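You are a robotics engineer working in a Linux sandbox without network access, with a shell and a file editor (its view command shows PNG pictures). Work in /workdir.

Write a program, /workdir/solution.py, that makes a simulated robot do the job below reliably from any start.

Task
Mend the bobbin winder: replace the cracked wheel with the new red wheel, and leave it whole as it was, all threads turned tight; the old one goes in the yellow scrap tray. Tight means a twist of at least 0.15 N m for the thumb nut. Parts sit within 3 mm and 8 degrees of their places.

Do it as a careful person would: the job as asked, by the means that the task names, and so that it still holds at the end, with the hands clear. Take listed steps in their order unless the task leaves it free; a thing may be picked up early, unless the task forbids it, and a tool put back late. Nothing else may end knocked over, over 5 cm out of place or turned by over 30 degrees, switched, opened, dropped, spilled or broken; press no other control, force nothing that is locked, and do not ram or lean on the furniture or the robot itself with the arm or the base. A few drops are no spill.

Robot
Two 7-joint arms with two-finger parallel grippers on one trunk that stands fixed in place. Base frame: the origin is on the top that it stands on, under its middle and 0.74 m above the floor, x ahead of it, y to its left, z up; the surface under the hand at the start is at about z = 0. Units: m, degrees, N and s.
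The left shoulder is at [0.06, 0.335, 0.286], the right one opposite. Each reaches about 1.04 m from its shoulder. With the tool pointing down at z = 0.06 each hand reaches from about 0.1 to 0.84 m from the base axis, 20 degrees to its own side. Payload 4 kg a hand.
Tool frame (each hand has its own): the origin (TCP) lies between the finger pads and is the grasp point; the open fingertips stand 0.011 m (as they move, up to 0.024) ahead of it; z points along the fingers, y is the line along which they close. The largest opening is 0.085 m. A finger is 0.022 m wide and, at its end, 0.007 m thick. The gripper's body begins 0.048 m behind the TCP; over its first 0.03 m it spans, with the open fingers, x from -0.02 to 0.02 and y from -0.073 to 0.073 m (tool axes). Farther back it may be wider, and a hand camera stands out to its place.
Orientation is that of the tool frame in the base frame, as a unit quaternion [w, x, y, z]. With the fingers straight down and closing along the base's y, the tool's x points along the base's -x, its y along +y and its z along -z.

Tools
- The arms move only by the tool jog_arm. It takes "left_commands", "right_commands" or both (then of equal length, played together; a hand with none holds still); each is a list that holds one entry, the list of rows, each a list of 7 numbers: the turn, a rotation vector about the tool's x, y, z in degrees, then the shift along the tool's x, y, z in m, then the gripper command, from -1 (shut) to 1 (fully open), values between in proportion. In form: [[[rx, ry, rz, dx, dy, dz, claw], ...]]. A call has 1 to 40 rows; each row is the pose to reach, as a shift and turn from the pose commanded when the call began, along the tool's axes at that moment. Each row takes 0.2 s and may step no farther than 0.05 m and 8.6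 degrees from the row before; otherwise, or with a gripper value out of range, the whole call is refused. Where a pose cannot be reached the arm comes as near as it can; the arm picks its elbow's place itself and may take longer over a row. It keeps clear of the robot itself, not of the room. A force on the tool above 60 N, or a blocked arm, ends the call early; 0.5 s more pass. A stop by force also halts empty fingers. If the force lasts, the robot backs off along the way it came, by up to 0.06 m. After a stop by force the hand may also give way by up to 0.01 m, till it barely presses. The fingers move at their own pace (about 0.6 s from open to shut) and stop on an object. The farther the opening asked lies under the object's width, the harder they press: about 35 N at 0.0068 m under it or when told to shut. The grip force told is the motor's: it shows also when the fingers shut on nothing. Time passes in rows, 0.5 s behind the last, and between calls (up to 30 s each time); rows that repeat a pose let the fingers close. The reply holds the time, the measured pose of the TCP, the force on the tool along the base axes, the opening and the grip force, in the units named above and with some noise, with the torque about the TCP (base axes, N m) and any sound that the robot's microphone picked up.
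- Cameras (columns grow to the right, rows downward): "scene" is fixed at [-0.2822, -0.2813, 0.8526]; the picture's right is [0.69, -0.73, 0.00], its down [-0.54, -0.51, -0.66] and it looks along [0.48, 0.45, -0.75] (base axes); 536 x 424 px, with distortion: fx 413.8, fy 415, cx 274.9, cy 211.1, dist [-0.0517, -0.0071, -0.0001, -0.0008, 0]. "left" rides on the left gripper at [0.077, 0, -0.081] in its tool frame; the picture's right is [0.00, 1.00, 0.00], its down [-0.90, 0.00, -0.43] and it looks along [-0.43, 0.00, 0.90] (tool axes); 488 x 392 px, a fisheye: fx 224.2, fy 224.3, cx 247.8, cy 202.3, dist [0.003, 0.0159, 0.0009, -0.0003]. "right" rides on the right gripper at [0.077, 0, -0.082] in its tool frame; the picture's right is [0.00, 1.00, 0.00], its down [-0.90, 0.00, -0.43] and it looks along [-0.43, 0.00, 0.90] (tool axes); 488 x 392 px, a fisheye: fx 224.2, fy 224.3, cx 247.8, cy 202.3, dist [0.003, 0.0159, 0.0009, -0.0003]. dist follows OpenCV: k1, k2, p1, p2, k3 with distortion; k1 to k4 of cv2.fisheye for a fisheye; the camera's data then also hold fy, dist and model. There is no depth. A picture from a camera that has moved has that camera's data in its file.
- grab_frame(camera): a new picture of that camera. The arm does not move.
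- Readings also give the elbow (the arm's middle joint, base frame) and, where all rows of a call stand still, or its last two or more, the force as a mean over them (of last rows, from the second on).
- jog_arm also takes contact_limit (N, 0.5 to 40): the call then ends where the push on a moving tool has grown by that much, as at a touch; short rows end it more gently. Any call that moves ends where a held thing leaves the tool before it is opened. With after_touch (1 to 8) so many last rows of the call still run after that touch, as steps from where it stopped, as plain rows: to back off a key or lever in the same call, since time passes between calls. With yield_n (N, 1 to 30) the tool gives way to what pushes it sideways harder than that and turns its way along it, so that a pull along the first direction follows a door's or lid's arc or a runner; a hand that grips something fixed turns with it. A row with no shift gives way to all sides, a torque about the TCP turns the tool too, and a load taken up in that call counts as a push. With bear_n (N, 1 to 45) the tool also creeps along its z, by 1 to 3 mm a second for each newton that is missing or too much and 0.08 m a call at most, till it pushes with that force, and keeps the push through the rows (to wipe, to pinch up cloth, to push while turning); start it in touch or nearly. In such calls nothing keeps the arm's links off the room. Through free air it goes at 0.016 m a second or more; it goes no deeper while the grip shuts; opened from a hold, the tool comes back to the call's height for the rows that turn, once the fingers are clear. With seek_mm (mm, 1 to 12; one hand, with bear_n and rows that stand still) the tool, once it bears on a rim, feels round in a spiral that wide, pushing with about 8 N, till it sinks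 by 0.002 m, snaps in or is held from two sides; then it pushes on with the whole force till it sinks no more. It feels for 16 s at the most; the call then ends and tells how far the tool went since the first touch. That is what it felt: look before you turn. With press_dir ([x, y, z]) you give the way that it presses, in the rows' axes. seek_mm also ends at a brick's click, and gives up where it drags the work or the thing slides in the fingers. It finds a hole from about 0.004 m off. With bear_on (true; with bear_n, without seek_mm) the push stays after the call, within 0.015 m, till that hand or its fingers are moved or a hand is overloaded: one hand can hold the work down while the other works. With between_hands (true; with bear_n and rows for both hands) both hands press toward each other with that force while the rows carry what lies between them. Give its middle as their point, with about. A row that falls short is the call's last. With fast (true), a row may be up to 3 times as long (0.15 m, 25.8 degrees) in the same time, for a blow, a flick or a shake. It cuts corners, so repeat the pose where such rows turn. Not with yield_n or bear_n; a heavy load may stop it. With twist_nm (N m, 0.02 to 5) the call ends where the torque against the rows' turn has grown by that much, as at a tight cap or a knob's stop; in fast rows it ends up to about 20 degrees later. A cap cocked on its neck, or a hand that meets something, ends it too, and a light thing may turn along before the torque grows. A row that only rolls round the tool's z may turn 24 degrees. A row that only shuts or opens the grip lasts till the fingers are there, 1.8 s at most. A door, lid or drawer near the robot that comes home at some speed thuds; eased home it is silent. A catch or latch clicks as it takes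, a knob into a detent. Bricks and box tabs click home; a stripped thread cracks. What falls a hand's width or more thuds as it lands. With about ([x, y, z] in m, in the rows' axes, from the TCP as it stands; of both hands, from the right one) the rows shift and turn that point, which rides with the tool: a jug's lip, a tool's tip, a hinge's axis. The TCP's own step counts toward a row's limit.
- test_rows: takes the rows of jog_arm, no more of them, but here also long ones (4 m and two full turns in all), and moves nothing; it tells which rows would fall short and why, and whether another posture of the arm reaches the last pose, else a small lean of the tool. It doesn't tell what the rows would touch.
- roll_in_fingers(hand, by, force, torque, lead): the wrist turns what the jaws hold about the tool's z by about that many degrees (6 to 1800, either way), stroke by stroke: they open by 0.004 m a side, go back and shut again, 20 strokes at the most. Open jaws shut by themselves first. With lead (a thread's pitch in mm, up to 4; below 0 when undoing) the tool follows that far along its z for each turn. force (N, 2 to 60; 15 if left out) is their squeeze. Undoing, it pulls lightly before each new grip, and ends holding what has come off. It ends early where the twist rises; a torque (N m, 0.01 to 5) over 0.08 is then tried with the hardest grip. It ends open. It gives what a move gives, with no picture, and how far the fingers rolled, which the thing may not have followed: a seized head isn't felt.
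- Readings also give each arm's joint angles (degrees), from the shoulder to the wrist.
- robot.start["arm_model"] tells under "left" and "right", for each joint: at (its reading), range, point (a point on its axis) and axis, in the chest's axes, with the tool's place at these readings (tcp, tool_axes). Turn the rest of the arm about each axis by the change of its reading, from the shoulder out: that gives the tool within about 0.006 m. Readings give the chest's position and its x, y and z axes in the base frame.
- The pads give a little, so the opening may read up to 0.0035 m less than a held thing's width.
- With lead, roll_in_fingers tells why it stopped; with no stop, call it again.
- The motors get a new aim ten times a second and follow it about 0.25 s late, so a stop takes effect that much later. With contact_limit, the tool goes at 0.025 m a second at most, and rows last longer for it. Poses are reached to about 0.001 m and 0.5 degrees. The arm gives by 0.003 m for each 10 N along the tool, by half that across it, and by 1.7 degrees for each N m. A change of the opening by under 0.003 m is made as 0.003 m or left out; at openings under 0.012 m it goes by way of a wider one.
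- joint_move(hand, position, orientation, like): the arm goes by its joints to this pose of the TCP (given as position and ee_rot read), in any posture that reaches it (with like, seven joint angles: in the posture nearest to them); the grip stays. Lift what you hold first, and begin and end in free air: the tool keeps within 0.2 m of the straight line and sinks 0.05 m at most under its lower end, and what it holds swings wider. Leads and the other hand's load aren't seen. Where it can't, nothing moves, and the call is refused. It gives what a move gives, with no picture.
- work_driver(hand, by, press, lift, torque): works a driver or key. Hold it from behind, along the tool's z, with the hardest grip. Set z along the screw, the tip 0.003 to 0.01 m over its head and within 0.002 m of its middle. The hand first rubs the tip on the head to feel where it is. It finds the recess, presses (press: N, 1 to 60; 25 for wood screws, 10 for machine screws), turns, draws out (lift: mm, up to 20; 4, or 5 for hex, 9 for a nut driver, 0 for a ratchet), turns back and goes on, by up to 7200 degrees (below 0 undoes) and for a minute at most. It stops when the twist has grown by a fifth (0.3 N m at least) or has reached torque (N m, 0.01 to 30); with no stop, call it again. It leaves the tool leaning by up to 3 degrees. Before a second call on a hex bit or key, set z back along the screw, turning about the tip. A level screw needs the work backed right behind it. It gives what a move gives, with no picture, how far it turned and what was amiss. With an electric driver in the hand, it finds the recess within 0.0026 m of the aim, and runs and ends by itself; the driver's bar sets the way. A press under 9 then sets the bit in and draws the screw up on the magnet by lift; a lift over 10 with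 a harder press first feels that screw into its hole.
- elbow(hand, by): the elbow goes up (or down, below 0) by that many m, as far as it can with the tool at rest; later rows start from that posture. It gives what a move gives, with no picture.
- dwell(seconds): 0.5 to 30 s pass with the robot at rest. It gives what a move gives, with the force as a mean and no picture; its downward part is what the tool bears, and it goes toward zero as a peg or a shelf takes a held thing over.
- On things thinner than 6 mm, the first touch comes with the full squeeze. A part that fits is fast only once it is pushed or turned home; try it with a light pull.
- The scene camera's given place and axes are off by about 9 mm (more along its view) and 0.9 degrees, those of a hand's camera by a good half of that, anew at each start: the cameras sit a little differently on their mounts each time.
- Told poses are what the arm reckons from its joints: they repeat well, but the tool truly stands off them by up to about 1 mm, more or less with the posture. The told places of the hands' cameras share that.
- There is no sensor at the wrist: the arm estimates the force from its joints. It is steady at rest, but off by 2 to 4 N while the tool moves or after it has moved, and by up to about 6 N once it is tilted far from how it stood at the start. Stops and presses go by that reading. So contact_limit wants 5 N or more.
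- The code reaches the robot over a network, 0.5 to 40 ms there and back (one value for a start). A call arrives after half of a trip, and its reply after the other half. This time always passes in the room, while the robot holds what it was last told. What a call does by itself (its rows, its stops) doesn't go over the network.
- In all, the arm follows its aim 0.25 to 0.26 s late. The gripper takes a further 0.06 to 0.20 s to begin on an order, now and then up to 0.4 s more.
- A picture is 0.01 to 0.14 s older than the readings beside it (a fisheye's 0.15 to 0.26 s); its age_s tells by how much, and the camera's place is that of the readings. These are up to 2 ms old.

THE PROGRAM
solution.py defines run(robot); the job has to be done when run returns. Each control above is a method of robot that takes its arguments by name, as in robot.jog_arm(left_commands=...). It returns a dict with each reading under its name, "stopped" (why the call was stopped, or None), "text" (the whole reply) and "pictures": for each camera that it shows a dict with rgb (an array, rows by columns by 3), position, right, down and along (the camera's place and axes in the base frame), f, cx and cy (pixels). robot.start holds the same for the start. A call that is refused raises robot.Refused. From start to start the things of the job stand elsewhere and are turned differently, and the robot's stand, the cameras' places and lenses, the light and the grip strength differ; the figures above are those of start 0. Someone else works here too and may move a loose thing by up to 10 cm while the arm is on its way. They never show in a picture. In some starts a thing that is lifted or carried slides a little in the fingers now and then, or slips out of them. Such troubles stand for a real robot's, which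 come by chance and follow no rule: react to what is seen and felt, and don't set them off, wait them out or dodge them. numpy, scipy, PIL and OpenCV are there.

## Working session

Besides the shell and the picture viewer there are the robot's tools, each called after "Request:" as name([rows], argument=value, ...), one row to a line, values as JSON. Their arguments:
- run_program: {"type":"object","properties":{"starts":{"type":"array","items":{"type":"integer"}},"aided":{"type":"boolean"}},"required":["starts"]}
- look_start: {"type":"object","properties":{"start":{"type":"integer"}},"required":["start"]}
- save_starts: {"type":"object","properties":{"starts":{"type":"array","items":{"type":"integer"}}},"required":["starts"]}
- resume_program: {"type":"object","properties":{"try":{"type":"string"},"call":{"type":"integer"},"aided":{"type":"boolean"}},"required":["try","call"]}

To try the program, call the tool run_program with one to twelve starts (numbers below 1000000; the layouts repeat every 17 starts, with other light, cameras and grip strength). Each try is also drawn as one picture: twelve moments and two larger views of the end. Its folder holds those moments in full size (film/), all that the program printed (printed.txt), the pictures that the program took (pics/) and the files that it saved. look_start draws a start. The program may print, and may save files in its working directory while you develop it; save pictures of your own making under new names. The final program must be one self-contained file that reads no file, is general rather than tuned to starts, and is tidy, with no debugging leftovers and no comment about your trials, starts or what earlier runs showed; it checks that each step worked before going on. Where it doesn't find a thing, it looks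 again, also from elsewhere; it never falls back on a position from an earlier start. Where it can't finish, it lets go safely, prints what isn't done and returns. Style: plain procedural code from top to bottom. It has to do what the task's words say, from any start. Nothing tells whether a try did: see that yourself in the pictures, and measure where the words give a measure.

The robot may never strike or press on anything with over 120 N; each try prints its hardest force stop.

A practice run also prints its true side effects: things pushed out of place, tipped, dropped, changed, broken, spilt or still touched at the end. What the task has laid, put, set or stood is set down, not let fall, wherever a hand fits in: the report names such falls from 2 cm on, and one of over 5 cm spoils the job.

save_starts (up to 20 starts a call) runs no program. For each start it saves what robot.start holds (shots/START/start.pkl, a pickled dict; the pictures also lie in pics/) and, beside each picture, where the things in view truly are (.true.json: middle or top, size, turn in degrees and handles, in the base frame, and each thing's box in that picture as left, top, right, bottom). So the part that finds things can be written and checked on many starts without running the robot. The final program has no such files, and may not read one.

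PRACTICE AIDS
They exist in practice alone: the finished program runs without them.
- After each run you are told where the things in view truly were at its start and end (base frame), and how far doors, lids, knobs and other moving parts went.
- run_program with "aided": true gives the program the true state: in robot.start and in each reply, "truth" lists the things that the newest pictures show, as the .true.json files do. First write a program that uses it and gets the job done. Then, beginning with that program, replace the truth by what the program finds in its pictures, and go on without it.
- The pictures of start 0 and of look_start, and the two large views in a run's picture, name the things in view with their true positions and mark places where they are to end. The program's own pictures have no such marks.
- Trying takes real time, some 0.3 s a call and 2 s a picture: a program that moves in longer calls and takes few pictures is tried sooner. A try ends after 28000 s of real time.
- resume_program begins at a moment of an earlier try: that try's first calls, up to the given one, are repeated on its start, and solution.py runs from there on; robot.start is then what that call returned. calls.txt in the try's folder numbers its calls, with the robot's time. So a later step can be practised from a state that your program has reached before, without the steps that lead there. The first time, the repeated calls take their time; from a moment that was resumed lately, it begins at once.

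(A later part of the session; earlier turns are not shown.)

```bash
cd /workdir && cat src/dbg.py src/harness.py; cat lg.sh fa.sh t14.py ev.py; ls runs
```

```text
# ================= development logging (not part of the final program)
import time as _time, pickle as _pickle, traceback as _tb
_LOG = open('log.txt', 'w'); _T = SimpleNamespace(t=0.0, t0=_time.time(), truth=[], calls=0, job=None, pic=0, recs=[])
def _log(*a): print('%6.1f' % _T.t, *a, file=_LOG, flush=True)
def _f(p, k=4): return None if p is None else [round(float(x), k if i < 3 else 1) for i, x in enumerate(p)]
_NAMES = {'bobbin': 'orange bobbin', 'crank': 'crank wheel', 'first nut': 'thumb nut', 'second nut': 'thumb nut', 'cover': 'winder cover', 'tray': 'yellow scrap tray'}
def _true(name, near):
    c = [t for t in _T.truth if t['name'] == _NAMES.get(name, name)]
    if not c: return ''
    t = min(c, key=lambda t: apart(t['centre'], near))
    return 'TRUE %s z%s yaw %s tilt %s d=%s' % (t["centre"][:2], t["foot_top_z"], t["yaw"], t["tilt"], [round(1000 * float(near[i] - t["centre"][i]), 1) for i in (0, 1)])
class _Spy:
    def __init__(s, r): s.r = r; s.start = r.start; s.Refused = r.Refused
    def __getattr__(s, n):
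        def call(**k):
            t0 = _time.time()
            try: r = getattr(s.r, n)(**k)
            except s.Refused as e:
                _log('REFUSED', n, e, {a: b for a, b in k.items()}); raise
            _T.calls += 1; _T.t = r.get('time_s', _T.t)
            if n == 'grab_frame':
                _T.truth = [t for t in r.get('truth', []) if 'centre' in t] + [dict(t, name=t['name'], old=1) for t in _T.truth if not any(u['name'] == t['name'] for u in r.get('truth', []))]; _T.pic = _T.calls; _log('  pic', _T.calls, k['camera'])
                _T.recs.append(dict(call=_T.calls, camera=k['camera'], truth=_T.truth, pic={a: b for a, b in r['pictures'][k['camera']].items() if a != 'rgb'}))
            elif n == 'test_rows':
                if 'every row' not in r['text']: _log('  test:', r['text'].replace('\n', ' ')[:170])
            else:
                h = k.get('hand') or ('left' if 'left_commands' in k else 'right')
                w, x, y, z = r[h + '_ee_rot']; rows = k.get(h + '_commands', [[]])[0]
                extra = [l for l in r['text'].split('\n') if not l.startswith(('left_', 'right_', 'chest', 'time_s', 'stopped', 'mean force')) and 'elbow' not in l]
                _log('  #%d' % _T.calls, h[0], n[:3], len(rows), {a: b for a, b in k.items() if 'commands' not in a and a != 'hand'} or '', _f(pose_of(r[h + '_position'], Rotation.from_quat([x, y, z, w]))), 'w', r[h + '_gripper_width'], r[h + '_finger_force'], 'F', r[h + '_wrist_force'], 'el', _f(r[h + '_elbow'], 2), ('STOP ' + r['stopped'][:130]) if r['stopped'] else '', ' | '.join(extra)[:260])
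            return r
        return call
def _wrap(name, say):
    f = globals()[name]
    def g(*a, **k):
        t0 = _time.process_time()
        try: r = f(*a, **k)
        except (Setback, Stuck) as e:
            if not getattr(e, 'said', 0): _log('!!', type(e).__name__, e, 'in', name); e.said = 1
            raise
        m = say(r, *a, **k)
        if m: _log(name, m, 'cpu %.1f' % (_time.process_time() - t0) if _time.process_time() - t0 > 1 else '')
        return r
    globals()[name] = g
def _note(kind, name, **k):
    if _T.recs:
        arms = [a for a in (_T.job.worker, _T.job.helper) if a.name == _T.recs[-1]['camera']]
        _T.recs[-1].setdefault('uses', []).append(dict(kind=kind, name=name, mount=arms[0].mount, position=arms[0].position, quat=arms[0].rotation.as_quat(), places=dict(_T.job.places), **k))
_wrap('survey', lambda r, job: {n: _f(p) for n, p in job.places.items()})
_wrap('fit_mount', lambda r, *a: (np.round(r[0][:3] * 1000, 1), np.round(np.degrees(r[0][3:]), 2), _f(r[1]), round(r[1][3], 2)))
_wrap('search_table', lambda r, job, views, name, around, reach: _note('search_table', name, around=around, result=r, count=len(views), reach=reach) or (name, _f(r[0]), round(r[1], 2), _true(name, r[0])))
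_wrap('search_heaps', lambda r, job, views, name, around, reach, shape, *a: (name, getattr(shape, 'tilt', 0), _f(r[0]), round(r[1], 2), _true(name, r[0])[-40:]))
_wrap('search_all', lambda r, job, views, name, around: _note('search_all', name, around=around, result=r, count=len(views)) or (name, r[2], _f(r[0]), round(r[1], 2), _true(name, r[0])))
_wrap('sight', lambda r, view, name, place, reach: _note('sight', name, around=place, result=r) or (name, _f(r[0]), round(r[1], 2), 'moved', np.round((r[0][:2] - place[:2]) * 1000, 1), _true(name, r[0])))
_wrap('approach', lambda r, job, arm, *a, **k: arm.name + ' ' + str(_f(r)))
_wrap('find_route', lambda r, job, arm, goal, *a: 'NONE to %s' % _f(goal) if r is None else len(r) > 1 and str([_f(c, 3) for c in r]))
_wrap('push_home', lambda r, job, arm, pose, e: 'short %.1f side %s' % (r * 1000, np.round((arm.position - pose[:3])[:2] * 1000, 1)))
_wrap('stroke_middle', lambda r, job, arm, pose: 'rel %.0f' % wrap(r - pose[3] + wrist_turn(arm, pose)))
_wrap('lifts_off', lambda r, job, arm: '%s %s' % (r, job.threaded))
_wrap('twist_reaches', lambda r, job, arm, name, *a: (arm.robot.grab_frame(camera=arm.name) if _AIDED else 0, '%s %s %s' % (r, job.threaded, _true(name, job.seats[name])))[1])
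for _n in ('pick', 'put_on', 'park', 'set_down', 'put_in_tray', 'start_thread', 'screw_down', 'unscrew', 'travel', 'move', 'follow', 'hunt', 'find', 'close_on', 'calibrate'): _wrap(_n, lambda *a, **k: None)
_check_hold = check_hold
def check_hold(arm):
    b, t = arm.load.offset.copy(), arm.load.turn
    _check_hold(arm); _note('hold', arm.load.name, before=b, turn=t, after=arm.load.offset)
    _log('check_hold', arm.load.name, np.round(b * 1000, 1), round(t, 1), '->', np.round(arm.load.offset * 1000, 1), round(arm.load.turn, 1), _true(arm.load.name, load_place(arm)))
_hold = hold
def hold(job, arm, name, place, pitch):
    _hold(job, arm, name, place, pitch)
    _log('hold', name, np.round(arm.load.offset * 1000, 1), 'pitch', pitch, '->', round(float(arm.load.pitch)), 'askew' * bool(arm.load.askew))
_persist = persist
def persist(job, step, arguments):
    _T.job = job
    _log('=====', step.__name__, arguments, 'real %.0f' % (_time.time() - _T.t0))
    try: _persist(job, step, arguments)
    finally:
        _pickle.dump(_T.recs, open('recs.pkl', 'wb'))
    if step is get_ready:
        _log({n: _f(p) for n, p in job.places.items() if n not in job.seated}, 'reserved', {n: _f(b[0][:3]) for n, b in job.reserved.items()})
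        np.save('bare.npy', job.bare.astype(np.float16))
_run = run
def run(robot):
    global _AIDED
    _AIDED = 'truth' in robot.start
    try: _run(_Spy(robot))
    except Exception:
        _log(_tb.format_exc()); print(_tb.format_exc()[-600:])
    _log('end real %.0f' % (_time.time() - _T.t0))


# ================= practice harness: drops parts on purpose to exercise the recovery (not part of the final program)
def _truth_of(job, name):
    arm = job.active
    arm.robot.grab_frame(camera=arm.name)
    return _true(name, job.places.get(name, np.zeros(4)))
def _drop(job, name, mode, rng):
    arm = job.worker
    fetch(job, name)
    thing, load = PARTS[name], arm.load
    if mode == 'route':
        seat = job.seats[name] if name != 'red wheel' or 'cover' not in job.seated else job.seats['bobbin']
        yaws = seat[3] - load.turn + np.array([0] if thing.turns else [0, 180])
        poses = ranked(job, arm, carrying(load, [seat], yaws, [0]), 0, thing.width, thing.engages + PIN_GAP, least=-0.005)
        corners = find_route(job, arm, raised(poses[0], thing.engages + PIN_GAP), arm.width, 300)
        if corners is None or not robot_agrees(arm, corners): raise Setback('harness: no route')
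        poses = path(arm, [pose_of(*arm.aim), *corners], 0.022)
        near = [i for i in range(len(poses)) if beside(poses[i], blocks_of('winder', job.places['winder'])[:1])[0] < 0.015]
        i = max(0, rng.choice(near) - 1)
        follow(job, arm, poses[:max(0, i - 10)])
        poses = poses[max(0, i - 10):i + 3]; rows = rows_for(arm, poses, 0)
        arm.opening = thing.width + 0.02
        for r in rows[-3:]: r[6] = 2 * arm.opening / WIDE_OPEN - 1
        jog(arm, rows, 0.4)
    else:
        load.pitch = rng.uniform(45, 62); load.droop = 0.025
        poses, costs = parking_poses(job, arm, load, arm)
        if approach(job, arm, poses, costs + rng.random(len(costs)), thing.width + 0.016, rng.uniform(0.03, 0.07), least=0.008) is None: raise Setback('harness: no spot')
        arm.opening = thing.width + 0.02
        jog(arm, still_rows(arm, 3), 0.4)
    place = load_place(arm); place[2] = min(place[2], surface_under(place, obstacles(job)))
    job.places[name], arm.load = place, None
    job.lost.add(name); _log('DROPPED', name, mode, _f(load_place_last[0]) if 0 else _f(place), 'from z', round(arm.position[2], 3))
def _cycles(job):
    rng = np.random.default_rng(int(abs(job.places['winder'][0]) * 1e7)); out = []
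    names = [n for n in _HARNESS['names']]
    for cycle in range(_HARNESS['cycles']):
        if not names: break
        name, mode = names[rng.integers(len(names))], _HARNESS['modes'][rng.integers(len(_HARNESS['modes']))]
        if name in ('cover', 'cracked wheel') and mode == 'tilt': mode = 'route'
        try:
            persist(job, _drop, (name, mode, rng))
            t0 = _T.t
            persist(job, take_off, (name,))
            tr = _truth_of(job, name)
            _log('RESULT', name, mode, 'setbacks', job.setbacks, 'took %.0f' % (_T.t - t0), tr)
            out.append('.' if ' tilt 0 ' in tr else 'f' if 'tilt 180' in tr else '?')
        except Stuck as e:
            _log('RESULT', name, mode, 'STUCK', e); out.append('X'); names.remove(name)
            if job.active.load: break
            free_hand(job, job.active)
    print(''.join(out))
_HARNESS = dict(steps=4, cycles=10, names=['bobbin', 'crank', 'first nut', 'red wheel'], modes=['route', 'tilt'])
STEPS = STEPS[:_HARNESS['steps']] + [('harness', _cycles, ())]
#!/bin/bash
# lg.sh run [from to] : summary, or all lines in a time span
if [ -z "$2" ]; then grep -av '^ *[0-9.]* *#\|  pic \|find_route' runs/$1/log.txt; else awk -v a=$2 -v b=$3 '$1>=a && $1<=b' runs/$1/log.txt; fi | sed -E 's/np\.float64\(([^)]*)\)/\1/g; s/(left|right) joints allow a turn about the tool.s z of: /J/; s/; the commanded pose[^J]*//; s/stopped in row/row/; s/the force on the tool changed by as much as was asked/touch/; s/\((left|right) hand\)//' | cut -c1-${W:-230}
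#!/bin/bash
# fa.sh seed : all layouts offline
python3 fake.py $(for i in 0 1 2 3 4 5 6 7 8; do echo $i:$1; done) > v/a.txt 2>&1 &
python3 fake.py $(for i in 9 10 11 12 13 14 15 16; do echo $i:$1; done) > v/b.txt 2>&1; wait
cat v/a.txt v/b.txt | cut -c1-${W:-200}
python3 mont.py v/m.png 6 0.6 v/f_{0,1,2,3,4,5,6,7,8,9,10,11,12,13,14,15,16}_$1.png
from ev import *
import re,os
pat=re.compile(r'^\s*([\d.]+)\s+#(\d+) ([lr]) (\w+) (\d+) .*?\[([-\d., e]+)\] w .*? el \[([-\d., ]+)\]')
def series(run):
    for l in open(f'runs/{run}/log.txt',errors='ignore'):
        m=pat.match(l)
        if not m: continue
        pose=np.array(eval(m[6])); el=np.array(eval(m[7])); arm=NS(shoulder=SHOULDERS['left' if m[3]=='l' else 'right'])
        w=wrists(arm,pose); d=w[:2]/np.linalg.norm(w[:2]); e=el-arm.shoulder
        yield float(m[1]),m[3],m[4],int(m[5]),pose,el,d[0]*e[1]-d[1]*e[0],np.linalg.norm(w),wrist_turn(arm,pose)
if __name__=='__main__':
  if len(sys.argv)>2:
    for t,h,k,n,pose,el,side,span,wt in series(sys.argv[1]):
        if float(sys.argv[2])<=t<=float(sys.argv[3]): print(t,h,k,n,pose.round(2).tolist(),'el',el.tolist(),'side %.2f span %.2f wt %.0f'%(side,span,wt))
  else:
    for run in sorted(glob.glob(sys.argv[1])):
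        run=run[5:]; s=list(series(run)); out=[]
        for h in 'lr':
            c=[x for x in s if x[1]==h]; a=np.array([x[6] for x in c]); i=abs(a).argmax()
            out.append('%s med %.2f p5 %.2f p95 %.2f max %.2f at %.0f (pitch %.0f span %.2f)'%(h,np.median(a),*np.percentile(a,[5,95]),a[i],c[i][0],c[i][4][4],c[i][7]))
        print(run,' | '.join(out))
import pickle, glob, sys, numpy as np
from dev import *
from types import SimpleNamespace as NS
g=module('s1_head.py','s2_vision.py','s3_motion.py','s4_job.py'); globals().update({k:v for k,v in g.items() if not k.startswith('__')})
NAMES={'bobbin':'orange bobbin','crank':'crank wheel','first nut':'thumb nut','second nut':'thumb nut','cover':'winder cover','tray':'yellow scrap tray'}
def recs(run):
    r=pickle.load(open(f'runs/{run}/recs.pkl','rb'))
    files=sorted([f for f in glob.glob(f'runs/{run}/pics/*.png') if '/000_' not in f],key=lambda f:int(f.split('/')[-1].split('_')[0]))
    cams=[(f,json.load(open(f[:-4]+'.json'))) for f in files]; i=0
    for x in r:
        while i<len(cams) and not (np.allclose(cams[i][1]['position'],x['pic']['position'],atol=2e-4) and np.allclose(cams[i][1]['right'],x['pic']['right'],atol=2e-3)): i+=1
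        if i>=len(cams): break
        x['truth']=[t for t in x['truth'] if 'centre' in t]; x['file']=cams[i][0]; i+=1
        x['pic']['rgb']=cv2.imread(x['file'])[:,:,::-1].copy()
        yield x
002_start0
003_start0
004_start0
005_start0
006_start0
007_start0
008_start1
008_start10
008_start11
008_start14
008_start16
008_start3
008_start4
008_start6
009_start0
009_start2
009_start3
009_start8
010_start1
010_start11
010_start2
010_start3
011_start1
011_start10
011_start11
011_start12
011_start14
011_start16
011_start2
011_start4
011_start5
011_start6
011_start7
011_start8
012_start0
012_start11
012_start16
012_start8
013_start18
013_start19
013_start20
013_start21
013_start23
013_start24
013_start26
013_start27
013_start29
013_start30
013_start31
013_start32
014_start34
014_start35
014_start36
014_start38
014_start39
014_start40
014_start42
014_start44
014_start45
014_start47
014_start49
014_start50
```

```bash
cd /workdir && python3 t14.py 'runs/014*' | cut -c1-200; for s in 34 35 36 38 39 40 42 44 45 47 49 50; do echo "--- $s"; grep -a 'RESULT\|DROPPED' runs/014_start$s/log.txt | sed -E 's/np\.float64\(([^)]*)\)/\1/g' | cut -c1-170; done
```

```text
014_start34 l med -0.02 p5 -0.02 p95 -0.02 max -0.02 at 5 (pitch -0 span 0.56) | r med -0.06 p5 -0.21 p95 0.11 max -0.25 at 263 (pitch -0 span 0.51)
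014_start35 l med 0.05 p5 -0.09 p95 0.21 max 0.30 at 1687 (pitch 54 span 0.38) | r med 0.00 p5 0.00 p95 0.00 max 0.00 at 5 (pitch 0 span 0.55)
014_start36 l med 0.21 p5 -0.04 p95 0.27 max 0.27 at 395 (pitch 0 span 0.49) | r med 0.01 p5 0.01 p95 0.01 max 0.01 at 5 (pitch 0 span 0.56)
014_start38 l med -0.01 p5 -0.11 p95 0.07 max -0.14 at 93 (pitch -0 span 0.54) | r med 0.02 p5 0.02 p95 0.02 max 0.02 at 5 (pitch 0 span 0.56)
014_start39 l med 0.07 p5 -0.10 p95 0.28 max 0.29 at 256 (pitch -1 span 0.43) | r med 0.00 p5 0.00 p95 0.00 max 0.00 at 5 (pitch 0 span 0.55)
014_start40 l med 0.15 p5 -0.07 p95 0.26 max 0.28 at 957 (pitch 0 span 0.46) | r med 0.02 p5 0.02 p95 0.02 max 0.02 at 5 (pitch -0 span 0.56)
014_start42 l med 0.12 p5 -0.08 p95 0.25 max 0.28 at 801 (pitch 0 span 0.46) | r med 0.00 p5 0.00 p95 0.00 max 0.00 at 5 (pitch 0 span 0.55)
014_start44 l med -0.04 p5 -0.04 p95 -0.04 max -0.04 at 5 (pitch 0 span 0.56) | r med 0.00 p5 -0.07 p95 0.06 max 0.16 at 394 (pitch 51 span 0.37)
014_start45 l med 0.08 p5 -0.08 p95 0.25 max 0.28 at 799 (pitch 0 span 0.45) | r med 0.01 p5 0.01 p95 0.01 max 0.01 at 5 (pitch -0 span 0.56)
014_start47 l med -0.02 p5 -0.11 p95 0.07 max -0.14 at 83 (pitch -0 span 0.54) | r med 0.04 p5 0.04 p95 0.04 max 0.04 at 5 (pitch 0 span 0.55)
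014_start49 l med 0.07 p5 -0.08 p95 0.16 max 0.25 at 1064 (pitch -0 span 0.47) | r med 0.02 p5 0.02 p95 0.02 max 0.02 at 5 (pitch 0 span 0.56)
014_start50 l med -0.01 p5 -0.11 p95 0.23 max 0.26 at 229 (pitch -0 span 0.49) | r med 0.00 p5 0.00 p95 0.00 max 0.00 at 5 (pitch 0 span 0.55)
--- 34
 211.9 DROPPED crank tilt [0.275, 0.324, 0.0, 15.0] from z 0.073
 241.9 RESULT crank tilt setbacks 0 took 30 TRUE [0.292, 0.326] z[0.0, 0.032] yaw -15.0 tilt 0 d=[-1.2, -1.2]
 257.1 DROPPED red wheel tilt [0.0352, 0.2197, 0.0, 0.1] from z 0.056
 297.4 RESULT red wheel tilt setbacks 0 took 40 TRUE [0.036, 0.158] z[0.0, 0.012] yaw 138.0 tilt 0 d=[-0.9, 0.9]
 324.5 RESULT bobbin tilt STUCK the right hand did not get where it was sent
--- 35
 205.1 DROPPED red wheel route [0.2604, -0.2816, 0.057, 315.1] from z 0.095
 271.1 RESULT red wheel route setbacks 0 took 66 TRUE [0.185, -0.357] z[0.0, 0.012] yaw -70.0 tilt 0 d=[-0.4, -0.0]
 281.2 DROPPED bobbin route [0.2962, -0.2531, 0.0, 327.9] from z 0.103
 333.4 RESULT bobbin route setbacks 0 took 52 TRUE [0.335, -0.237] z[0.0, 0.012] yaw -65.0 tilt 0 d=[-0.1, -0.4]
 346.3 DROPPED first nut tilt [0.005, -0.2516, 0.0, 345.1] from z 0.069
 434.6 RESULT first nut tilt setbacks 1 took 88 TRUE [0.17, -0.103] z[0.0, 0.015] yaw -131.0 tilt 180 d=[-0.4, 1.2]
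 446.4 DROPPED red wheel route [0.2466, -0.2947, 0.043, -43.2] from z 0.102
 477.7 RESULT red wheel route setbacks 0 took 31 TRUE [0.199, -0.342] z[0.0, 0.012] yaw -111.0 tilt 0 d=[0.4, 0.3]
 492.3 DROPPED bobbin tilt [0.0193, -0.2369, 0.0, 345.0] from z 0.049
 891.0 RESULT bobbin tilt STUCK the bobbin was not between the fingers
 909.8 DROPPED crank tilt [0.005, -0.2366, 0.0, 330.5] from z 0.079
1236.4 RESULT crank tilt STUCK the left hand did not get where it was sent
1255.8 DROPPED red wheel route [0.2607, -0.2816, 0.057, 134.9] from z 0.095
1325.4 RESULT red wheel route setbacks 0 took 70 TRUE [0.305, -0.192] z[0.0, 0.012] yaw 72.0 tilt 0 d=[-0.1, 0.1]
1517.1 DROPPED first nut route [0.1657, -0.1878, 0.052, 315.2] from z 0.091
1553.2 RESULT first nut route setbacks 0 took 36 TRUE [0.245, -0.147] z[0.0, 0.015] yaw 98.0 tilt 0 d=[0.1, 0.2]
1571.6 DROPPED red wheel tilt [0.0196, -0.2364, 0.0, 90.3] from z 0.08
1665.9 RESULT red wheel tilt setbacks 1 took 94 TRUE [0.35, -0.237] z[0.0, 0.012] yaw 3.0 tilt 0 d=[0.2, 0.2]
1719.7 DROPPED first nut tilt [0.0196, -0.117, 0.0, 270.3] from z 0.068
1752.3 RESULT first nut tilt setbacks 0 took 33 TRUE [0.245, -0.145] z[0.0, 0.015] yaw -56.0 tilt 180 d=[-0.2, -1.3]
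--- 36
 212.6 DROPPED red wheel tilt [-0.0101, -0.2516, 0.0, 105.3] from z 0.058
 262.8 RESULT red wheel tilt setbacks 0 took 50 TRUE [0.006, -0.116] z[0.0, 0.012] yaw -104.0 tilt 0 d=[-0.1, -0.6]
 275.3 DROPPED bobbin tilt [0.0952, -0.2374, 0.0, 15.5] from z 0.069
 342.3 RESULT bobbin tilt setbacks 0 took 67 TRUE [0.081, -0.192] z[0.0, 0.012] yaw -155.0 tilt 0 d=[-0.4, -0.2]
 359.2 DROPPED first nut tilt [0.0352, -0.2367, 0.0, 105.4] from z 0.077
 644.7 RESULT first nut tilt STUCK the first nut was not between the fingers
 657.2 DROPPED red wheel route [0.1508, -0.2101, 0.012, -19.6] from z 0.131
 721.5 RESULT red wheel route setbacks 0 took 64 TRUE [0.021, -0.192] z[0.0, 0.012] yaw -132.0 tilt 0 d=[-1.0, 0.0]
 735.2 DROPPED red wheel route [0.2603, -0.2825, 0.057, 135.0] from z 0.093
 796.9 RESULT red wheel route setbacks 0 took 62 TRUE [0.021, -0.192] z[0.0, 0.012] yaw -64.0 tilt 0 d=[-0.6, 0.6]
 808.8 DROPPED red wheel route [0.1543, -0.2205, 0.012, 106.4] from z 0.1
 878.0 RESULT red wheel route setbacks 0 took 69 TRUE [0.021, -0.193] z[0.0, 0.012] yaw 69.0 tilt 0 d=[-0.3, 1.2]
 891.6 DROPPED red wheel route [0.21, -0.2524, 0.043, 136.6] from z 0.114
 928.5 RESULT red wheel route setbacks 0 took 37 TRUE [0.02, -0.193] z[0.0, 0.012] yaw 7.0 tilt 180 d=[0.6, 0.3]
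 980.5 DROPPED bobbin tilt [0.0955, -0.2374, 0.0, 120.3] from z 0.061
1028.5 RESULT bobbin tilt setbacks 0 took 48 TRUE [0.08, -0.192] z[0.0, 0.012] yaw 93.0 tilt 0 d=[0.2, 0.3]
1039.6 DROPPED crank route [0.1834, -0.1827, 0.043, 316.3] from z 0.107
1282.3 RESULT crank route setbacks 4 took 243 TRUE [0.141, -0.103] z[0.0, 0.032] yaw -16.0 tilt 0 d=[-0.5, 0.7]
1294.7 DROPPED red wheel tilt [0.0211, -0.2367, 0.0, 375.5] from z 0.062
1408.3 RESULT red wheel tilt setbacks 2 took 114 TRUE [0.021, -0.192] z[0.0, 0.012] yaw 102.0 tilt 0 d=[-0.6, 0.3]
--- 38
--- 39
 212.9 DROPPED red wheel tilt [0.021, -0.2377, 0.0, 15.4] from z 0.071
 270.2 RESULT red wheel tilt STUCK the left hand did not get where it was sent
 285.0 DROPPED crank tilt [0.0802, -0.2375, 0.0, 60.1] from z 0.069
 337.0 RESULT crank tilt STUCK the left hand did not get where it was sent
--- 40
 206.0 DROPPED red wheel route [0.2616, -0.2828, 0.057, 135.1] from z 0.096
 299.6 RESULT red wheel route setbacks 1 took 94 TRUE [0.32, -0.222] z[0.0, 0.012] yaw -75.0 tilt 0 d=[0.9, -0.0]
 313.8 DROPPED red wheel tilt [0.0056, -0.1168, 0.0, 315.0] from z 0.066
 346.4 RESULT red wheel tilt setbacks 0 took 33 TRUE [0.32, -0.221] z[0.0, 0.012] yaw -160.0 tilt 0 d=[-0.1, -0.6]
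 366.7 DROPPED bobbin tilt [-0.0102, -0.2672, 0.0, 29.9] from z 0.062
 430.2 RESULT bobbin tilt setbacks 0 took 64 TRUE [0.185, -0.357] z[0.0, 0.012] yaw -178.0 tilt 180 d=[0.4, 0.2]
 451.1 DROPPED bobbin tilt [-0.0091, -0.267, 0.0, -0.0] from z 0.044
 870.2 RESULT bobbin tilt STUCK the bobbin was not between the fingers
 888.3 DROPPED first nut tilt [-0.025, -0.2668, 0.0, -0.3] from z 0.051
 949.7 RESULT first nut tilt setbacks 1 took 61 TRUE [0.215, -0.341] z[0.0, 0.015] yaw 81.0 tilt 0 d=[0.1, -0.5]
 960.5 DROPPED crank route [0.2169, -0.1975, 0.012, 325.2] from z 0.102
1153.3 RESULT crank route setbacks 4 took 193 TRUE [0.199, -0.103] z[0.0, 0.032] yaw -45.0 tilt 0 d=[1.1, 0.1]
1208.6 RESULT red wheel tilt STUCK the left hand did not get where it was sent
--- 42
 239.5 DROPPED red wheel tilt [0.3503, -0.2659, 0.0, -0.8] from z 0.073
 287.4 RESULT red wheel tilt setbacks 0 took 48 TRUE [0.201, -0.356] z[0.0, 0.012] yaw 100.0 tilt 180 d=[-0.0, 0.0]
 306.1 DROPPED first nut tilt [0.0654, -0.2354, 0.0, 44.1] from z 0.074
 361.9 RESULT first nut tilt setbacks 0 took 56 TRUE [0.201, -0.101] z[0.0, 0.015] yaw -64.0 tilt 0 d=[-0.3, 0.6]
 372.5 DROPPED bobbin route [0.2607, -0.2811, 0.057, 314.3] from z 0.097
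 427.4 RESULT bobbin route setbacks 0 took 55 TRUE [0.335, -0.236] z[0.0, 0.012] yaw -178.0 tilt 0 d=[0.3, 0.2]
 436.4 DROPPED bobbin route [0.2959, -0.2592, 0.0, 314.3] from z 0.105
 490.1 RESULT bobbin route setbacks 0 took 54 TRUE [0.316, -0.245] z[0.0, 0.012] yaw 152.0 tilt 180 d=[19.5, 9.2]
 504.0 DROPPED red wheel route [0.2609, -0.2811, 0.057, 134.2] from z 0.095
 534.4 RESULT red wheel route setbacks 0 took 30 TRUE [0.201, -0.356] z[0.0, 0.012] yaw 100.0 tilt 180 d=[-0.4, -0.1]
 552.3 DROPPED crank tilt [0.0955, -0.2363, 0.0, 59.3] from z 0.073
 597.0 RESULT crank tilt setbacks 0 took 45 TRUE [0.276, -0.161] z[0.0, 0.032] yaw -15.0 tilt 0 d=[15.0, -0.3]
 610.7 DROPPED red wheel route [0.2514, -0.2974, 0.043, 134.0] from z 0.099
 671.6 RESULT red wheel route setbacks 0 took 61 TRUE [0.201, -0.356] z[0.0, 0.012] yaw 100.0 tilt 180 d=[-0.4, -0.1]
 682.6 DROPPED bobbin route [0.2903, -0.2631, 0.012, 328.1] from z 0.103
 736.9 RESULT bobbin route setbacks 0 took 54 TRUE [0.336, -0.237] z[0.0, 0.012] yaw -180.0 tilt 180 d=[-0.3, 0.9]
 747.7 DROPPED crank route [0.21, -0.2304, 0.054, 314.6] from z 0.092
 780.7 RESULT crank route setbacks 0 took 33 TRUE [0.275, -0.162] z[0.0, 0.032] yaw -15.0 tilt 0 d=[0.1, 1.0]
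 790.0 DROPPED first nut route [0.1787, -0.156, 0.012, 324.5] from z 0.101
 830.4 RESULT first nut route setbacks 2 took 40 TRUE [0.2, -0.1] z[0.0, 0.015] yaw -83.0 tilt 0 d=[0.4, -0.9]
--- 44
 205.7 DROPPED first nut route [0.1855, 0.1492, 0.052, -90.0] from z 0.091
 245.2 RESULT first nut route setbacks 0 took 40 TRUE [0.23, 0.185] z[0.0, 0.015] yaw -75.0 tilt 180 d=[-0.0, 39.9]
 259.7 DROPPED red wheel route [0.1705, 0.0285, 0.043, -83.3] from z 0.097
 290.4 RESULT red wheel route setbacks 0 took 31 TRUE [0.029, 0.205] z[0.0, 0.012] yaw -111.0 tilt 0 d=[66.0, -145.9]
 303.6 DROPPED first nut tilt [0.2904, 0.2697, 0.0, 0.1] from z 0.08
 336.4 RESULT first nut tilt setbacks 0 took 33 TRUE [0.292, 0.279] z[0.0, 0.015] yaw -79.0 tilt 180 d=[-76.8, -53.9]
 347.9 DROPPED first nut tilt [0.3204, 0.2697, 0.0, -0.0] from z 0.047
 379.4 RESULT first nut tilt setbacks 0 took 32 TRUE [0.23, 0.224] z[0.0, 0.015] yaw -92.0 tilt 180 d=[0.4, 0.6]
 395.3 DROPPED crank tilt [0.3502, 0.1938, 0.0, -44.9] from z 0.051
 430.2 RESULT crank tilt setbacks 0 took 35 TRUE [0.094, 0.179] z[0.0, 0.032] yaw -60.0 tilt 0 d=[0.6, 0.8]
 446.6 DROPPED bobbin tilt [0.3649, 0.179, 0.0, -30.3] from z 0.055
 487.9 RESULT bobbin tilt setbacks 0 took 41 TRUE [0.08, 0.118] z[0.0, 0.012] yaw 100.0 tilt 180 d=[0.7, 1.6]
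 499.3 DROPPED red wheel route [0.1853, 0.0165, 0.057, -90.3] from z 0.096
 536.0 RESULT red wheel route setbacks 0 took 37 TRUE [0.26, 0.0] z[0.0, 0.012] yaw -44.0 tilt 180 d=[-0.1, -0.1]
 547.1 DROPPED red wheel route [0.1852, 0.016, 0.057, 90.0] from z 0.095
 581.1 RESULT red wheel route setbacks 0 took 34 TRUE [0.259, -0.002] z[0.0, 0.012] yaw 128.0 tilt 0 d=[1.1, 1.1]
 592.6 DROPPED bobbin route [0.1583, 0.0423, 0.012, -67.2] from z 0.114
 649.0 RESULT bobbin route setbacks 0 took 56 TRUE [0.12, 0.087] z[0.0, 0.012] yaw -69.0 tilt 180 d=[-24.7, 2.0]
--- 45
 212.4 DROPPED bobbin tilt [0.0802, -0.2362, 0.0, 14.3] from z 0.047
 405.3 RESULT bobbin tilt setbacks 2 took 193 TRUE [0.186, -0.342] z[0.0, 0.012] yaw -159.0 tilt 0 d=[-0.6, -0.1]
 423.5 DROPPED crank tilt [0.0651, -0.2362, 0.0, 74.5] from z 0.064
 775.5 RESULT crank tilt STUCK the left hand did not get where it was sent
 794.3 DROPPED first nut route [0.1673, -0.1874, 0.052, 134.4] from z 0.091
 831.3 RESULT first nut route setbacks 0 took 37 TRUE [0.103, -0.13] z[0.0, 0.015] yaw 22.0 tilt 180 d=[-97.3, 13.2]
--- 47
--- 49
 205.2 DROPPED bobbin route [0.2609, -0.2838, 0.057, 314.5] from z 0.097
 318.9 RESULT bobbin route setbacks 0 took 114 TRUE [0.185, -0.358] z[0.0, 0.012] yaw -40.0 tilt 0 d=[0.5, -0.4]
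 327.4 DROPPED bobbin route [0.2391, -0.3049, 0.012, -32.4] from z 0.104
 379.6 RESULT bobbin route setbacks 0 took 52 TRUE [0.201, -0.328] z[0.0, 0.012] yaw -78.0 tilt 0 d=[-0.1, -0.3]
 393.7 DROPPED red wheel route [0.2603, -0.2833, 0.057, 314.9] from z 0.095
 427.9 RESULT red wheel route setbacks 0 took 34 TRUE [0.425, -0.207] z[0.0, 0.012] yaw 66.0 tilt 180 d=[0.1, -1.0]
 440.0 DROPPED first nut route [0.1667, -0.1891, 0.052, 314.9] from z 0.092
 476.1 RESULT first nut route setbacks 0 took 36 TRUE [0.066, -0.177] z[0.0, 0.015] yaw -165.0 tilt 180 d=[-0.3, -0.6]
 488.9 DROPPED red wheel route [0.261, -0.2823, 0.057, 314.9] from z 0.095
 523.9 RESULT red wheel route setbacks 0 took 35 TRUE [0.14, -0.088] z[0.0, 0.012] yaw 2.0 tilt 180 d=[-0.1, -0.5]
 539.2 DROPPED red wheel tilt [0.4401, -0.2374, 0.0, 44.7] from z 0.073
 568.3 RESULT red wheel tilt setbacks 0 took 29 TRUE [0.426, -0.208] z[0.0, 0.012] yaw 27.0 tilt 180 d=[0.1, -0.2]
 578.0 DROPPED red wheel route [0.2613, -0.2831, 0.057, 314.9] from z 0.095
 642.8 RESULT red wheel route setbacks 1 took 65 TRUE [0.141, -0.088] z[0.0, 0.012] yaw -71.0 tilt 0 d=[-0.5, -0.6]
 653.1 DROPPED first nut route [0.1558, -0.1853, 0.043, -39.2] from z 0.094
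 937.5 RESULT first nut route STUCK the first nut was not between the fingers
 981.6 DROPPED bobbin tilt [0.4407, -0.2374, 0.0, 44.7] from z 0.082
1043.7 RESULT bobbin tilt setbacks 0 took 62 TRUE [0.186, -0.358] z[0.0, 0.012] yaw 46.0 tilt 0 d=[-0.3, -0.2]
1060.2 DROPPED red wheel tilt [0.0658, -0.2232, 0.0, 29.9] from z 0.08
1161.2 RESULT red wheel tilt setbacks 1 took 101 TRUE [0.08, -0.178] z[0.0, 0.012] yaw 115.0 tilt 180 d=[0.2, 0.5]
--- 50
 222.6 DROPPED bobbin tilt [0.0346, -0.2376, 0.0, 30.2] from z 0.084
 277.2 RESULT bobbin tilt setbacks 0 took 55 TRUE [0.215, -0.345] z[0.0, 0.012] yaw 3.0 tilt 0 d=[0.3, 1.3]
```

```bash
cd /workdir && python3 t14.py 014_start39 190 275 | cut -c1-170; cat rep.py; cat dev.py; sed -n 1,200p fake.py
```

```text
190.4 l jog 16 [0.04, -0.12, 0.06, -47.5, 0.0] el [0.02, 0.08, 0.62] side -0.03 span 0.46 wt 45
194.0 l jog 18 [0.04, -0.12, 0.03, -47.9, 0.0] el [0.02, 0.05, 0.6] side -0.03 span 0.46 wt 45
195.0 l jog 1 [0.04, -0.12, 0.03, -47.9, 0.0] el [0.02, 0.05, 0.6] side -0.03 span 0.45 wt 45
196.5 l jog 5 [0.04, -0.12, 0.08, -47.9, 0.0] el [0.02, 0.09, 0.62] side -0.03 span 0.46 wt 45
198.1 l jog 4 [0.07, -0.17, 0.09, -44.7, 0.1] el [0.03, 0.06, 0.61] side -0.03 span 0.51 wt 45
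199.3 l jog 3 [0.06, -0.17, 0.05, -45.2, -0.0] el [0.03, 0.04, 0.59] side -0.03 span 0.51 wt 45
201.2 l jog 7 [0.06, -0.17, 0.03, -45.1, 0.0] el [0.03, 0.03, 0.58] side -0.03 span 0.50 wt 45
202.8 l jog 1 [0.06, -0.17, 0.03, -45.1, 0.0] el [0.03, 0.03, 0.58] side -0.03 span 0.50 wt 45
204.2 l jog 4 [0.06, -0.17, 0.06, -45.1, 0.0] el [0.03, 0.05, 0.6] side -0.03 span 0.51 wt 45
211.3 l jog 15 [0.0, -0.23, 0.07, -29.7, 58.9] el [0.01, -0.06, 0.43] side 0.18 span 0.52 wt 94
212.9 l jog 3 [0.0, -0.23, 0.07, -29.7, 58.9] el [0.01, -0.06, 0.43] side 0.18 span 0.52 wt 94
216.8 l jog 14 [0.02, -0.12, 0.16, -59.7, 0.1] el [0.29, 0.04, 0.49] side 0.25 span 0.49 wt 35
218.7 l jog 6 [-0.1, -0.2, 0.16, -59.8, -0.2] el [0.17, -0.04, 0.47] side 0.21 span 0.58 wt 47
220.9 l jog 7 [0.02, -0.16, 0.16, -60.0, 0.1] el [0.28, 0.03, 0.48] side 0.24 span 0.52 wt 35
230.9 l jog 24 [0.03, -0.24, 0.09, 135.0, -15.9] el [0.25, -0.03, 0.4] side 0.25 span 0.53 wt -125
232.1 l jog 3 [0.03, -0.24, 0.05, 135.0, -15.9] el [0.25, -0.04, 0.37] side 0.25 span 0.53 wt -125
234.0 l jog 7 [0.03, -0.24, 0.03, 135.0, -15.9] el [0.25, -0.04, 0.36] side 0.25 span 0.52 wt -125
235.6 l jog 1 [0.03, -0.24, 0.03, 135.0, -15.9] el [0.25, -0.04, 0.36] side 0.25 span 0.52 wt -125
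236.9 l jog 4 [0.03, -0.24, 0.06, 135.0, -15.9] el [0.25, -0.03, 0.38] side 0.25 span 0.53 wt -125
241.0 l jog 16 [0.18, -0.05, 0.06, 240.3, -16.1] el [0.37, 0.08, 0.43] side 0.26 span 0.47 wt -40
244.7 l jog 18 [0.18, -0.05, 0.03, 240.3, -16.1] el [0.37, 0.08, 0.41] side 0.26 span 0.46 wt -40
245.8 l jog 1 [0.18, -0.05, 0.03, 240.3, -16.1] el [0.37, 0.08, 0.41] side 0.26 span 0.46 wt -40
247.4 l jog 5 [0.18, -0.05, 0.08, 240.2, -15.9] el [0.37, 0.09, 0.44] side 0.26 span 0.47 wt -40
249.8 l jog 5 [0.17, -0.05, 0.09, 226.3, -2.0] el [0.4, 0.14, 0.44] side 0.28 span 0.42 wt -59
251.1 l jog 4 [0.17, -0.05, 0.12, 226.3, -1.9] el [0.4, 0.15, 0.46] side 0.28 span 0.43 wt -59
253.0 l jog 2 [0.17, -0.06, 0.1, 224.9, -1.3] el [0.4, 0.14, 0.45] side 0.28 span 0.43 wt -60
253.9 l jog 2 [0.17, -0.06, 0.12, 224.9, -1.2] el [0.4, 0.15, 0.46] side 0.28 span 0.43 wt -60
255.1 l jog 3 [0.18, -0.05, 0.1, 223.9, -0.9] el [0.41, 0.15, 0.45] side 0.28 span 0.42 wt -63
256.1 l jog 2 [0.18, -0.05, 0.12, 223.7, -0.9] el [0.41, 0.16, 0.46] side 0.29 span 0.43 wt -63
257.4 l jog 4 [0.17, -0.05, 0.1, 234.1, -0.3] el [0.4, 0.16, 0.45] side 0.28 span 0.42 wt -52
258.5 l jog 3 [0.17, -0.05, 0.12, 233.9, -0.4] el [0.4, 0.16, 0.47] side 0.28 span 0.43 wt -52
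260.0 l jog 6 [0.17, -0.05, 0.1, 253.2, -0.3] el [0.4, 0.16, 0.47] side 0.28 span 0.42 wt -33
260.9 l jog 2 [0.17, -0.05, 0.12, 253.2, -0.3] el [0.39, 0.17, 0.48] side 0.27 span 0.42 wt -33
262.3 l jog 5 [0.18, -0.05, 0.11, 235.3, -0.4] el [0.4, 0.16, 0.46] side 0.28 span 0.42 wt -51
263.2 l jog 2 [0.17, -0.05, 0.12, 235.0, -0.4] el [0.4, 0.16, 0.47] side 0.28 span 0.42 wt -51
264.3 l jog 3 [0.18, -0.05, 0.11, 229.4, -0.6] el [0.4, 0.16, 0.46] side 0.28 span 0.42 wt -57
265.1 l jog 1 [0.18, -0.05, 0.12, 229.0, -0.5] el [0.4, 0.16, 0.47] side 0.28 span 0.43 wt -57
266.2 l jog 3 [0.18, -0.05, 0.1, 235.2, -0.2] el [0.4, 0.16, 0.47] side 0.28 span 0.42 wt -51
267.1 l jog 2 [0.17, -0.05, 0.12, 234.6, 0.1] el [0.4, 0.16, 0.47] side 0.28 span 0.42 wt -52
268.2 l jog 2 [0.18, -0.05, 0.1, 238.1, -0.7] el [0.4, 0.16, 0.47] side 0.27 span 0.42 wt -49
269.1 l jog 2 [0.17, -0.05, 0.12, 237.0, -0.4] el [0.4, 0.16, 0.47] side 0.28 span 0.43 wt -49
270.2 l jog 3 [0.18, -0.05, 0.11, 230.6, -0.5] el [0.4, 0.16, 0.47] side 0.27 span 0.42 wt -56
271.0 l jog 1 [0.17, -0.05, 0.12, 229.8, -0.2] el [0.4, 0.16, 0.47] side 0.28 span 0.43 wt -57
273.0 l jog 6 [0.15, -0.1, 0.09, 256.4, -0.6] el [0.37, 0.11, 0.47] side 0.26 span 0.46 wt -25
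274.2 l jog 3 [0.14, -0.1, 0.05, 255.4, 0.1] el [0.37, 0.1, 0.45] side 0.26 span 0.45 wt -25
class Edit:
    def __init__(s,p): s.p='/workdir/src/'+p; s.s=open(s.p).read()
    def __call__(s,a,b):
        assert s.s.count(a)==1,(s.s.count(a),a); s.s=s.s.replace(a,b); open(s.p,'w').write(s.s)
    def between(s,a,b,new):
        i=s.s.index(a); j=s.s.index(b,i); s.s=s.s[:i]+new+s.s[j:]; open(s.p,'w').write(s.s)
import numpy as np, cv2, json, glob, time, sys
from cam import load
from mont import mont
def module(*parts):
    g={}
    exec(''.join(open('/workdir/src/'+p).read() for p in parts),g); return g
def draw(g,view,rgb,shape,place,scale=3,size=None,colour=(0,255,0)):
    P=g['placed'](np.array(place,float),shape.points); u,v=g['project'](view,P)
    im=cv2.resize(rgb[:,:,::-1],None,fx=scale,fy=scale,interpolation=cv2.INTER_CUBIC)
    for a,b in zip(u,v): cv2.circle(im,(int((a+.5)*scale*16-8),int((b+.5)*scale*16-8)),14,colour,-1,cv2.LINE_AA,4)
    if size:
        cx,cy=int(u.mean()*scale),int(v.mean()*scale); w,h=size
        im=cv2.copyMakeBorder(im,h,h,w,w,0)[max(0,cy+h-h//2):cy+h+h//2,max(0,cx+w-w//2):cx+w+w//2]
    return im
"""Kinematic stand-in: tests planning only. usage: fake.py layout[:seed] ..."""
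import os; os.environ["OMP_NUM_THREADS"]=os.environ["OPENBLAS_NUM_THREADS"]="1"
import sys,json,glob,pickle,time,numpy as np,cv2
from dev import module
from types import SimpleNamespace as NS
from scipy.spatial.transform import Rotation
np.set_printoptions(suppress=True)
def layout(s):
    T={}
    for f in glob.glob(f'shots/{s}/pics/*.true.json'):
        for t in json.load(open(f))['things']:
            if 'centre' in t: T[t['name']]=np.array([*t['centre'][:2],0,t['yaw']],float)
    l=T['leaflet']; a=np.radians(l[3]); l[:2]-=0.099*np.array([-np.sin(a),np.cos(a)])
    return {'winder':T['winder cover'],'leaflet':l,'tray':T['yellow scrap tray'],'red wheel':T['red wheel']}
def simulate(s,seed=0,verbose=False):
    g=module('s1_head.py','s2_vision.py','s3_motion.py','s4_job.py'); G=NS(**g); W=layout(s); rng=np.random.default_rng(seed)
    for n in G.PARTS:
        if n!='red wheel': W[n]=G.seat_of(W['winder'],n)
    st=pickle.load(open(f'shots/{s}/start.pkl','rb')); S=NS(t=0,job=None,log=[],trace=[],worst=(1,''),step='',pics=0,thread={n:0 for n in G.NUTS})
    A={h:NS(p=np.array(st[h+'_position']),r=Rotation.from_quat(np.roll(st[h+'_ee_rot'],-1)),w=0.085,held=None) for h in('left','right')}
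    def reply(stopped=None):
        d={'stopped':stopped,'text':'','time_s':S.t}
        for h,a in A.items(): d.update({h+'_position':a.p.copy(),h+'_ee_rot':np.roll(a.r.as_quat(),1),h+'_gripper_width':a.w})
        return d
    def say(*a):
        S.log.append(' '.join(map(str,a)))
        if verbose: print('%5.0f'%S.t,*a)
    def bump(n,far):
        for _ in range(200):
            p=W[n].copy(); p[:2]+=rng.uniform(0.3*far,far)*G.heading(rng.uniform(0,360)); p[2]=0; p[3]+=rng.uniform(-30,30)
            B=G.obstacles(NS(places={k:v for k,v in W.items() if k!=n})); rim=G.placed(p,G.THINGS[n].rim)
            v=(rim[:,:2]-W['winder'][:2])@G.heading(W['winder'][3]+90)
            if G.beside(rim,B).min()>(0.01 if far>0.07 else 0.0) and v.min()>-0.23: W[n]=p; return True
    class R:
        class Refused(Exception): pass
        start=reply()
        def test_rows(self,**k): return {'text':'every row is in reach'}
        def roll_in_fingers(self,hand,**k):
            A[hand].held=None; A[hand].w=0.034; return reply('torque asked')
        def jog_arm(self,left_commands=None,right_commands=None,contact_limit=None,**k):
            h='left' if left_commands else 'right'; a=A[h]; rows=np.array((left_commands or right_commands)[0]); p0,r0=a.p.copy(),a.r; prev=np.zeros(7)
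            assert len(rows)<=40 and abs(rows[:,6]).max()<=1.0001
            arm=[x for x in (S.job.worker,S.job.helper) if x.name==h][0]
            for row in rows:
                d=(Rotation.from_rotvec(prev[:3],degrees=True).inv()*Rotation.from_rotvec(row[:3],degrees=True)).as_rotvec(degrees=True)
                assert np.linalg.norm(row[3:6]-prev[3:6])<=0.05 and (np.linalg.norm(d)<=8.6 or np.linalg.norm(d[:2])<0.1),(row,prev)
                prev=row; S.t+=0.2; p,r=p0+r0.apply(row[3:6]),r0*Rotation.from_rotvec(row[:3],degrees=True); w=(row[6]+1)*0.0425
                if w>0.01: a.held=None; a.w=w
                elif not a.held and a.w>0.01:
                    tip=a.p+a.r.apply([0,0,0.02]); c=[n for n in G.PARTS if np.linalg.norm(W[n][:3]+[0,0,0.005]-tip)<0.012+(0.04 if n=='cover' and abs(W[n][2]+0.004-tip[2])<0.004 else 0)]
                    c.sort(key=lambda n:abs(W[n][2]+0.004-tip[2])+0.1*np.linalg.norm(W[n][:2]-tip[:2]))
                    a.w=G.PARTS[c[0]].width if c else 0
                    if c: a.held=(c[0],a.r.inv().apply(W[c[0]][:3]-a.p),W[c[0]][3]-G.pose_of(a.p,a.r)[3])
                if a.held:
                    n,off,turn=a.held; q=p+r.apply(off); seat=G.seat_of(W['winder'],n)
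                    floor=seat[2] if G.apart(q,seat)<0.004 else 0.004 if G.apart(q,W['tray'])<0.04 else 0
                    if n in G.NUTS and floor>0.04 and n not in S.job.threaded: floor+=0.006
                    if contact_limit and q[2]<floor-0.0005 and p[2]<a.p[2]: return reply('touch')
                    if contact_limit and n in G.NUTS and S.step=='put_back' and p[2]>a.p[2] and S.thread[n]: return reply('touch')
                    if 'bear_n' in k and n in G.NUTS: S.thread[n]=1
                    W[n]=np.array([*q,G.pose_of(p,r)[3]+turn])
                    if seed and arm.load and not contact_limit and rng.random()<0.004:
                        keep=W[n]; 
                        if bump(n,0.05): a.held=None; a.w=0; a.p,a.r=p,r; say('SLIP',n,W[n].round(3)); return reply('left')
                a.p,a.r=p,r; pose=G.pose_of(p,r); S.trace.append((h,pose,a.held and a.held[0]))
                if not G.in_reach(arm,pose) and S.t>9: say('out of reach',h,pose.round(3))
                if not contact_limit and 'bear_n' not in k and S.t>6 and not (a.held and a.held[0] in S.job.threaded):
                    skip=[n for n in G.PARTS if (a.held and n==a.held[0]) or G.apart(W[n],p)<0.05 and n!='cover' and p[2]<W[n][2]+0.06 or n=='cover' and G.apart(W[n],p)<0.045 and p[2]<W[n][2]+0.05]
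                    gap=G.clearance(pose[None],G.hand_balls(arm,a.w),G.obstacles(NS(places=W),skip))[0]
                    if gap<S.worst[0] and not (G.apart(p,W['winder'])<0.1 and p[2]<0.095): S.worst=(round(float(gap),4),S.step,pose.round(3).tolist())
            S.t+=0.5
            return reply()
    def look(arm): S.pics+=1; return NS(told=(np.zeros(3),np.eye(3)))
    def locate(views,shape,*a,**k): return (W['winder'] if shape is G.WINDER else W['leaflet']).copy(),2
    def search_table(job,views,name,around,reach):
        if seed and reach<0.05 and rng.random()<0.12 and not (name=='tray' and not job.active.load) and bump(name,0.1): say('MOVED',name,W[name].round(3))
        p=W[name].copy()
        return (np.array([*p[:2],0,p[3]]),0.3) if G.apart(p,around)<reach*1.2 else (around,-0.3)
    def bare(views):
        cells=G.grid(range(G.MAP_SIZE[0]),range(G.MAP_SIZE[1]))*G.MAP_CELL+G.MAP_CORNER
        ok=(G.beside(cells,G.obstacles(NS(places=W))).min(axis=1)>0.004)&((cells-W['winder'][:2])@G.heading(W['winder'][3]+90)>-0.24)
        return G.MAP_CELL*cv2.distanceTransform(np.uint8(ok.reshape(G.MAP_SIZE)),cv2.DIST_L2,5)
    g.update(look=look,locate=locate,search_table=search_table,search_heaps=lambda job,v,n,a,*r:(a,-1),map_bare_table=bare,fit_mount=lambda v,w:(np.zeros(6),w),
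             check_hold=lambda arm:None,sight=lambda v,n,p,r:(p,0.3),print=say)
    def persist(job,step,args):
        S.job=job; S.step=step.__name__
        def st(job,*a):
            try: return step(job,*a)
            except G.Setback as e: say('SETBACK',S.step,args,e); raise
        G.persist(job,st,args)
    g['persist']=persist
    def find_route(job,arm,goal,opening,count):
        t=time.time(); r=G.find_route(job,arm,goal,opening,count); S.cpu=getattr(S,'cpu',0)+time.time()-t
        if r is None: say('no route',count,arm.name,G.pose_of(*arm.aim).round(3),goal.round(3))
        elif verbose>1: print(arm.name,arm.load and arm.load.name,r.round(3).tolist())
        return r
    g['find_route']=find_route
    def set_down(job,arm,pose,*a):
        if verbose: print('set_down',arm.name,arm.load.name,pose.round(3))
        S.__dict__.setdefault('downs',[]).append((arm.name,arm.load.name,pose)); return G.set_down(job,arm,pose,*a)
    g['set_down']=set_down
    W0={k:v.copy() for k,v in W.items()}
    t=time.time(); G.run(R())
    im=np.full((560,480,3),255,np.uint8); px=lambda p:(int(240+(W['winder'][1]-p[1])*600),int(350-(p[0]-W['winder'][0])*600))
    cells=G.grid(np.arange(-0.2,0.8,0.003),np.arange(-0.7,0.7,0.003)); 
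    for c in cells[G.beside(cells,G.obstacles(NS(places=W0))).min(axis=1)<0]: cv2.circle(im,px(c),1,(170,170,170),-1)
    for (h,p,l),(h2,q,_) in zip(S.trace,S.trace[1:]):
        if h==h2: cv2.line(im,px(p),px(q),((0,0,255) if p[2]>0.1 else (0,150,255)) if l else (255,160,120) if h=='left' else (80,200,80),2 if l else 1)
    for h,n,p in getattr(S,'downs',[]):
        cv2.polylines(im,[cv2.convexHull(np.int32([px(q) for q in G.placed(np.array([*p[:2],0,p[3]]),G.PARTS[n].rim)]))],1,(0,0,0)); cv2.putText(im,n[:3],px(p),0,0.4,(0,0,0))
    cv2.putText(im,f'{s}:{seed}',(5,20),0,0.7,(0,0,0)); cv2.imwrite(f'v/f_{s}_{seed}.png',im)
    ok=any('mended' in l for l in S.log)
    print(s,seed,'OK' if ok else 'FAIL','t %.0f cpu %.0f/%.0f pics %d'%(S.t,S.cpu,time.time()-t,S.pics),'gap',S.worst,'downs',[h[0]+n[:3] for h,n,p in getattr(S,'downs',[])],flush=True)
    if not verbose:
        L=[l for l in S.log if 'mended' not in l and not l.startswith(('SLIP','MOVED')) and not any(w in l for w in('slipped','is not where'))] if ok else S.log
        for l in (L[:6]+L[-6:] if len(L)>12 else L): print('    ',l[:170])
if __name__=='__main__':
    v=sys.argv.count('-v')
    for a in sys.argv[1:]:
        if a!='-v': simulate(*map(int,a.split(':')),verbose=v)
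```

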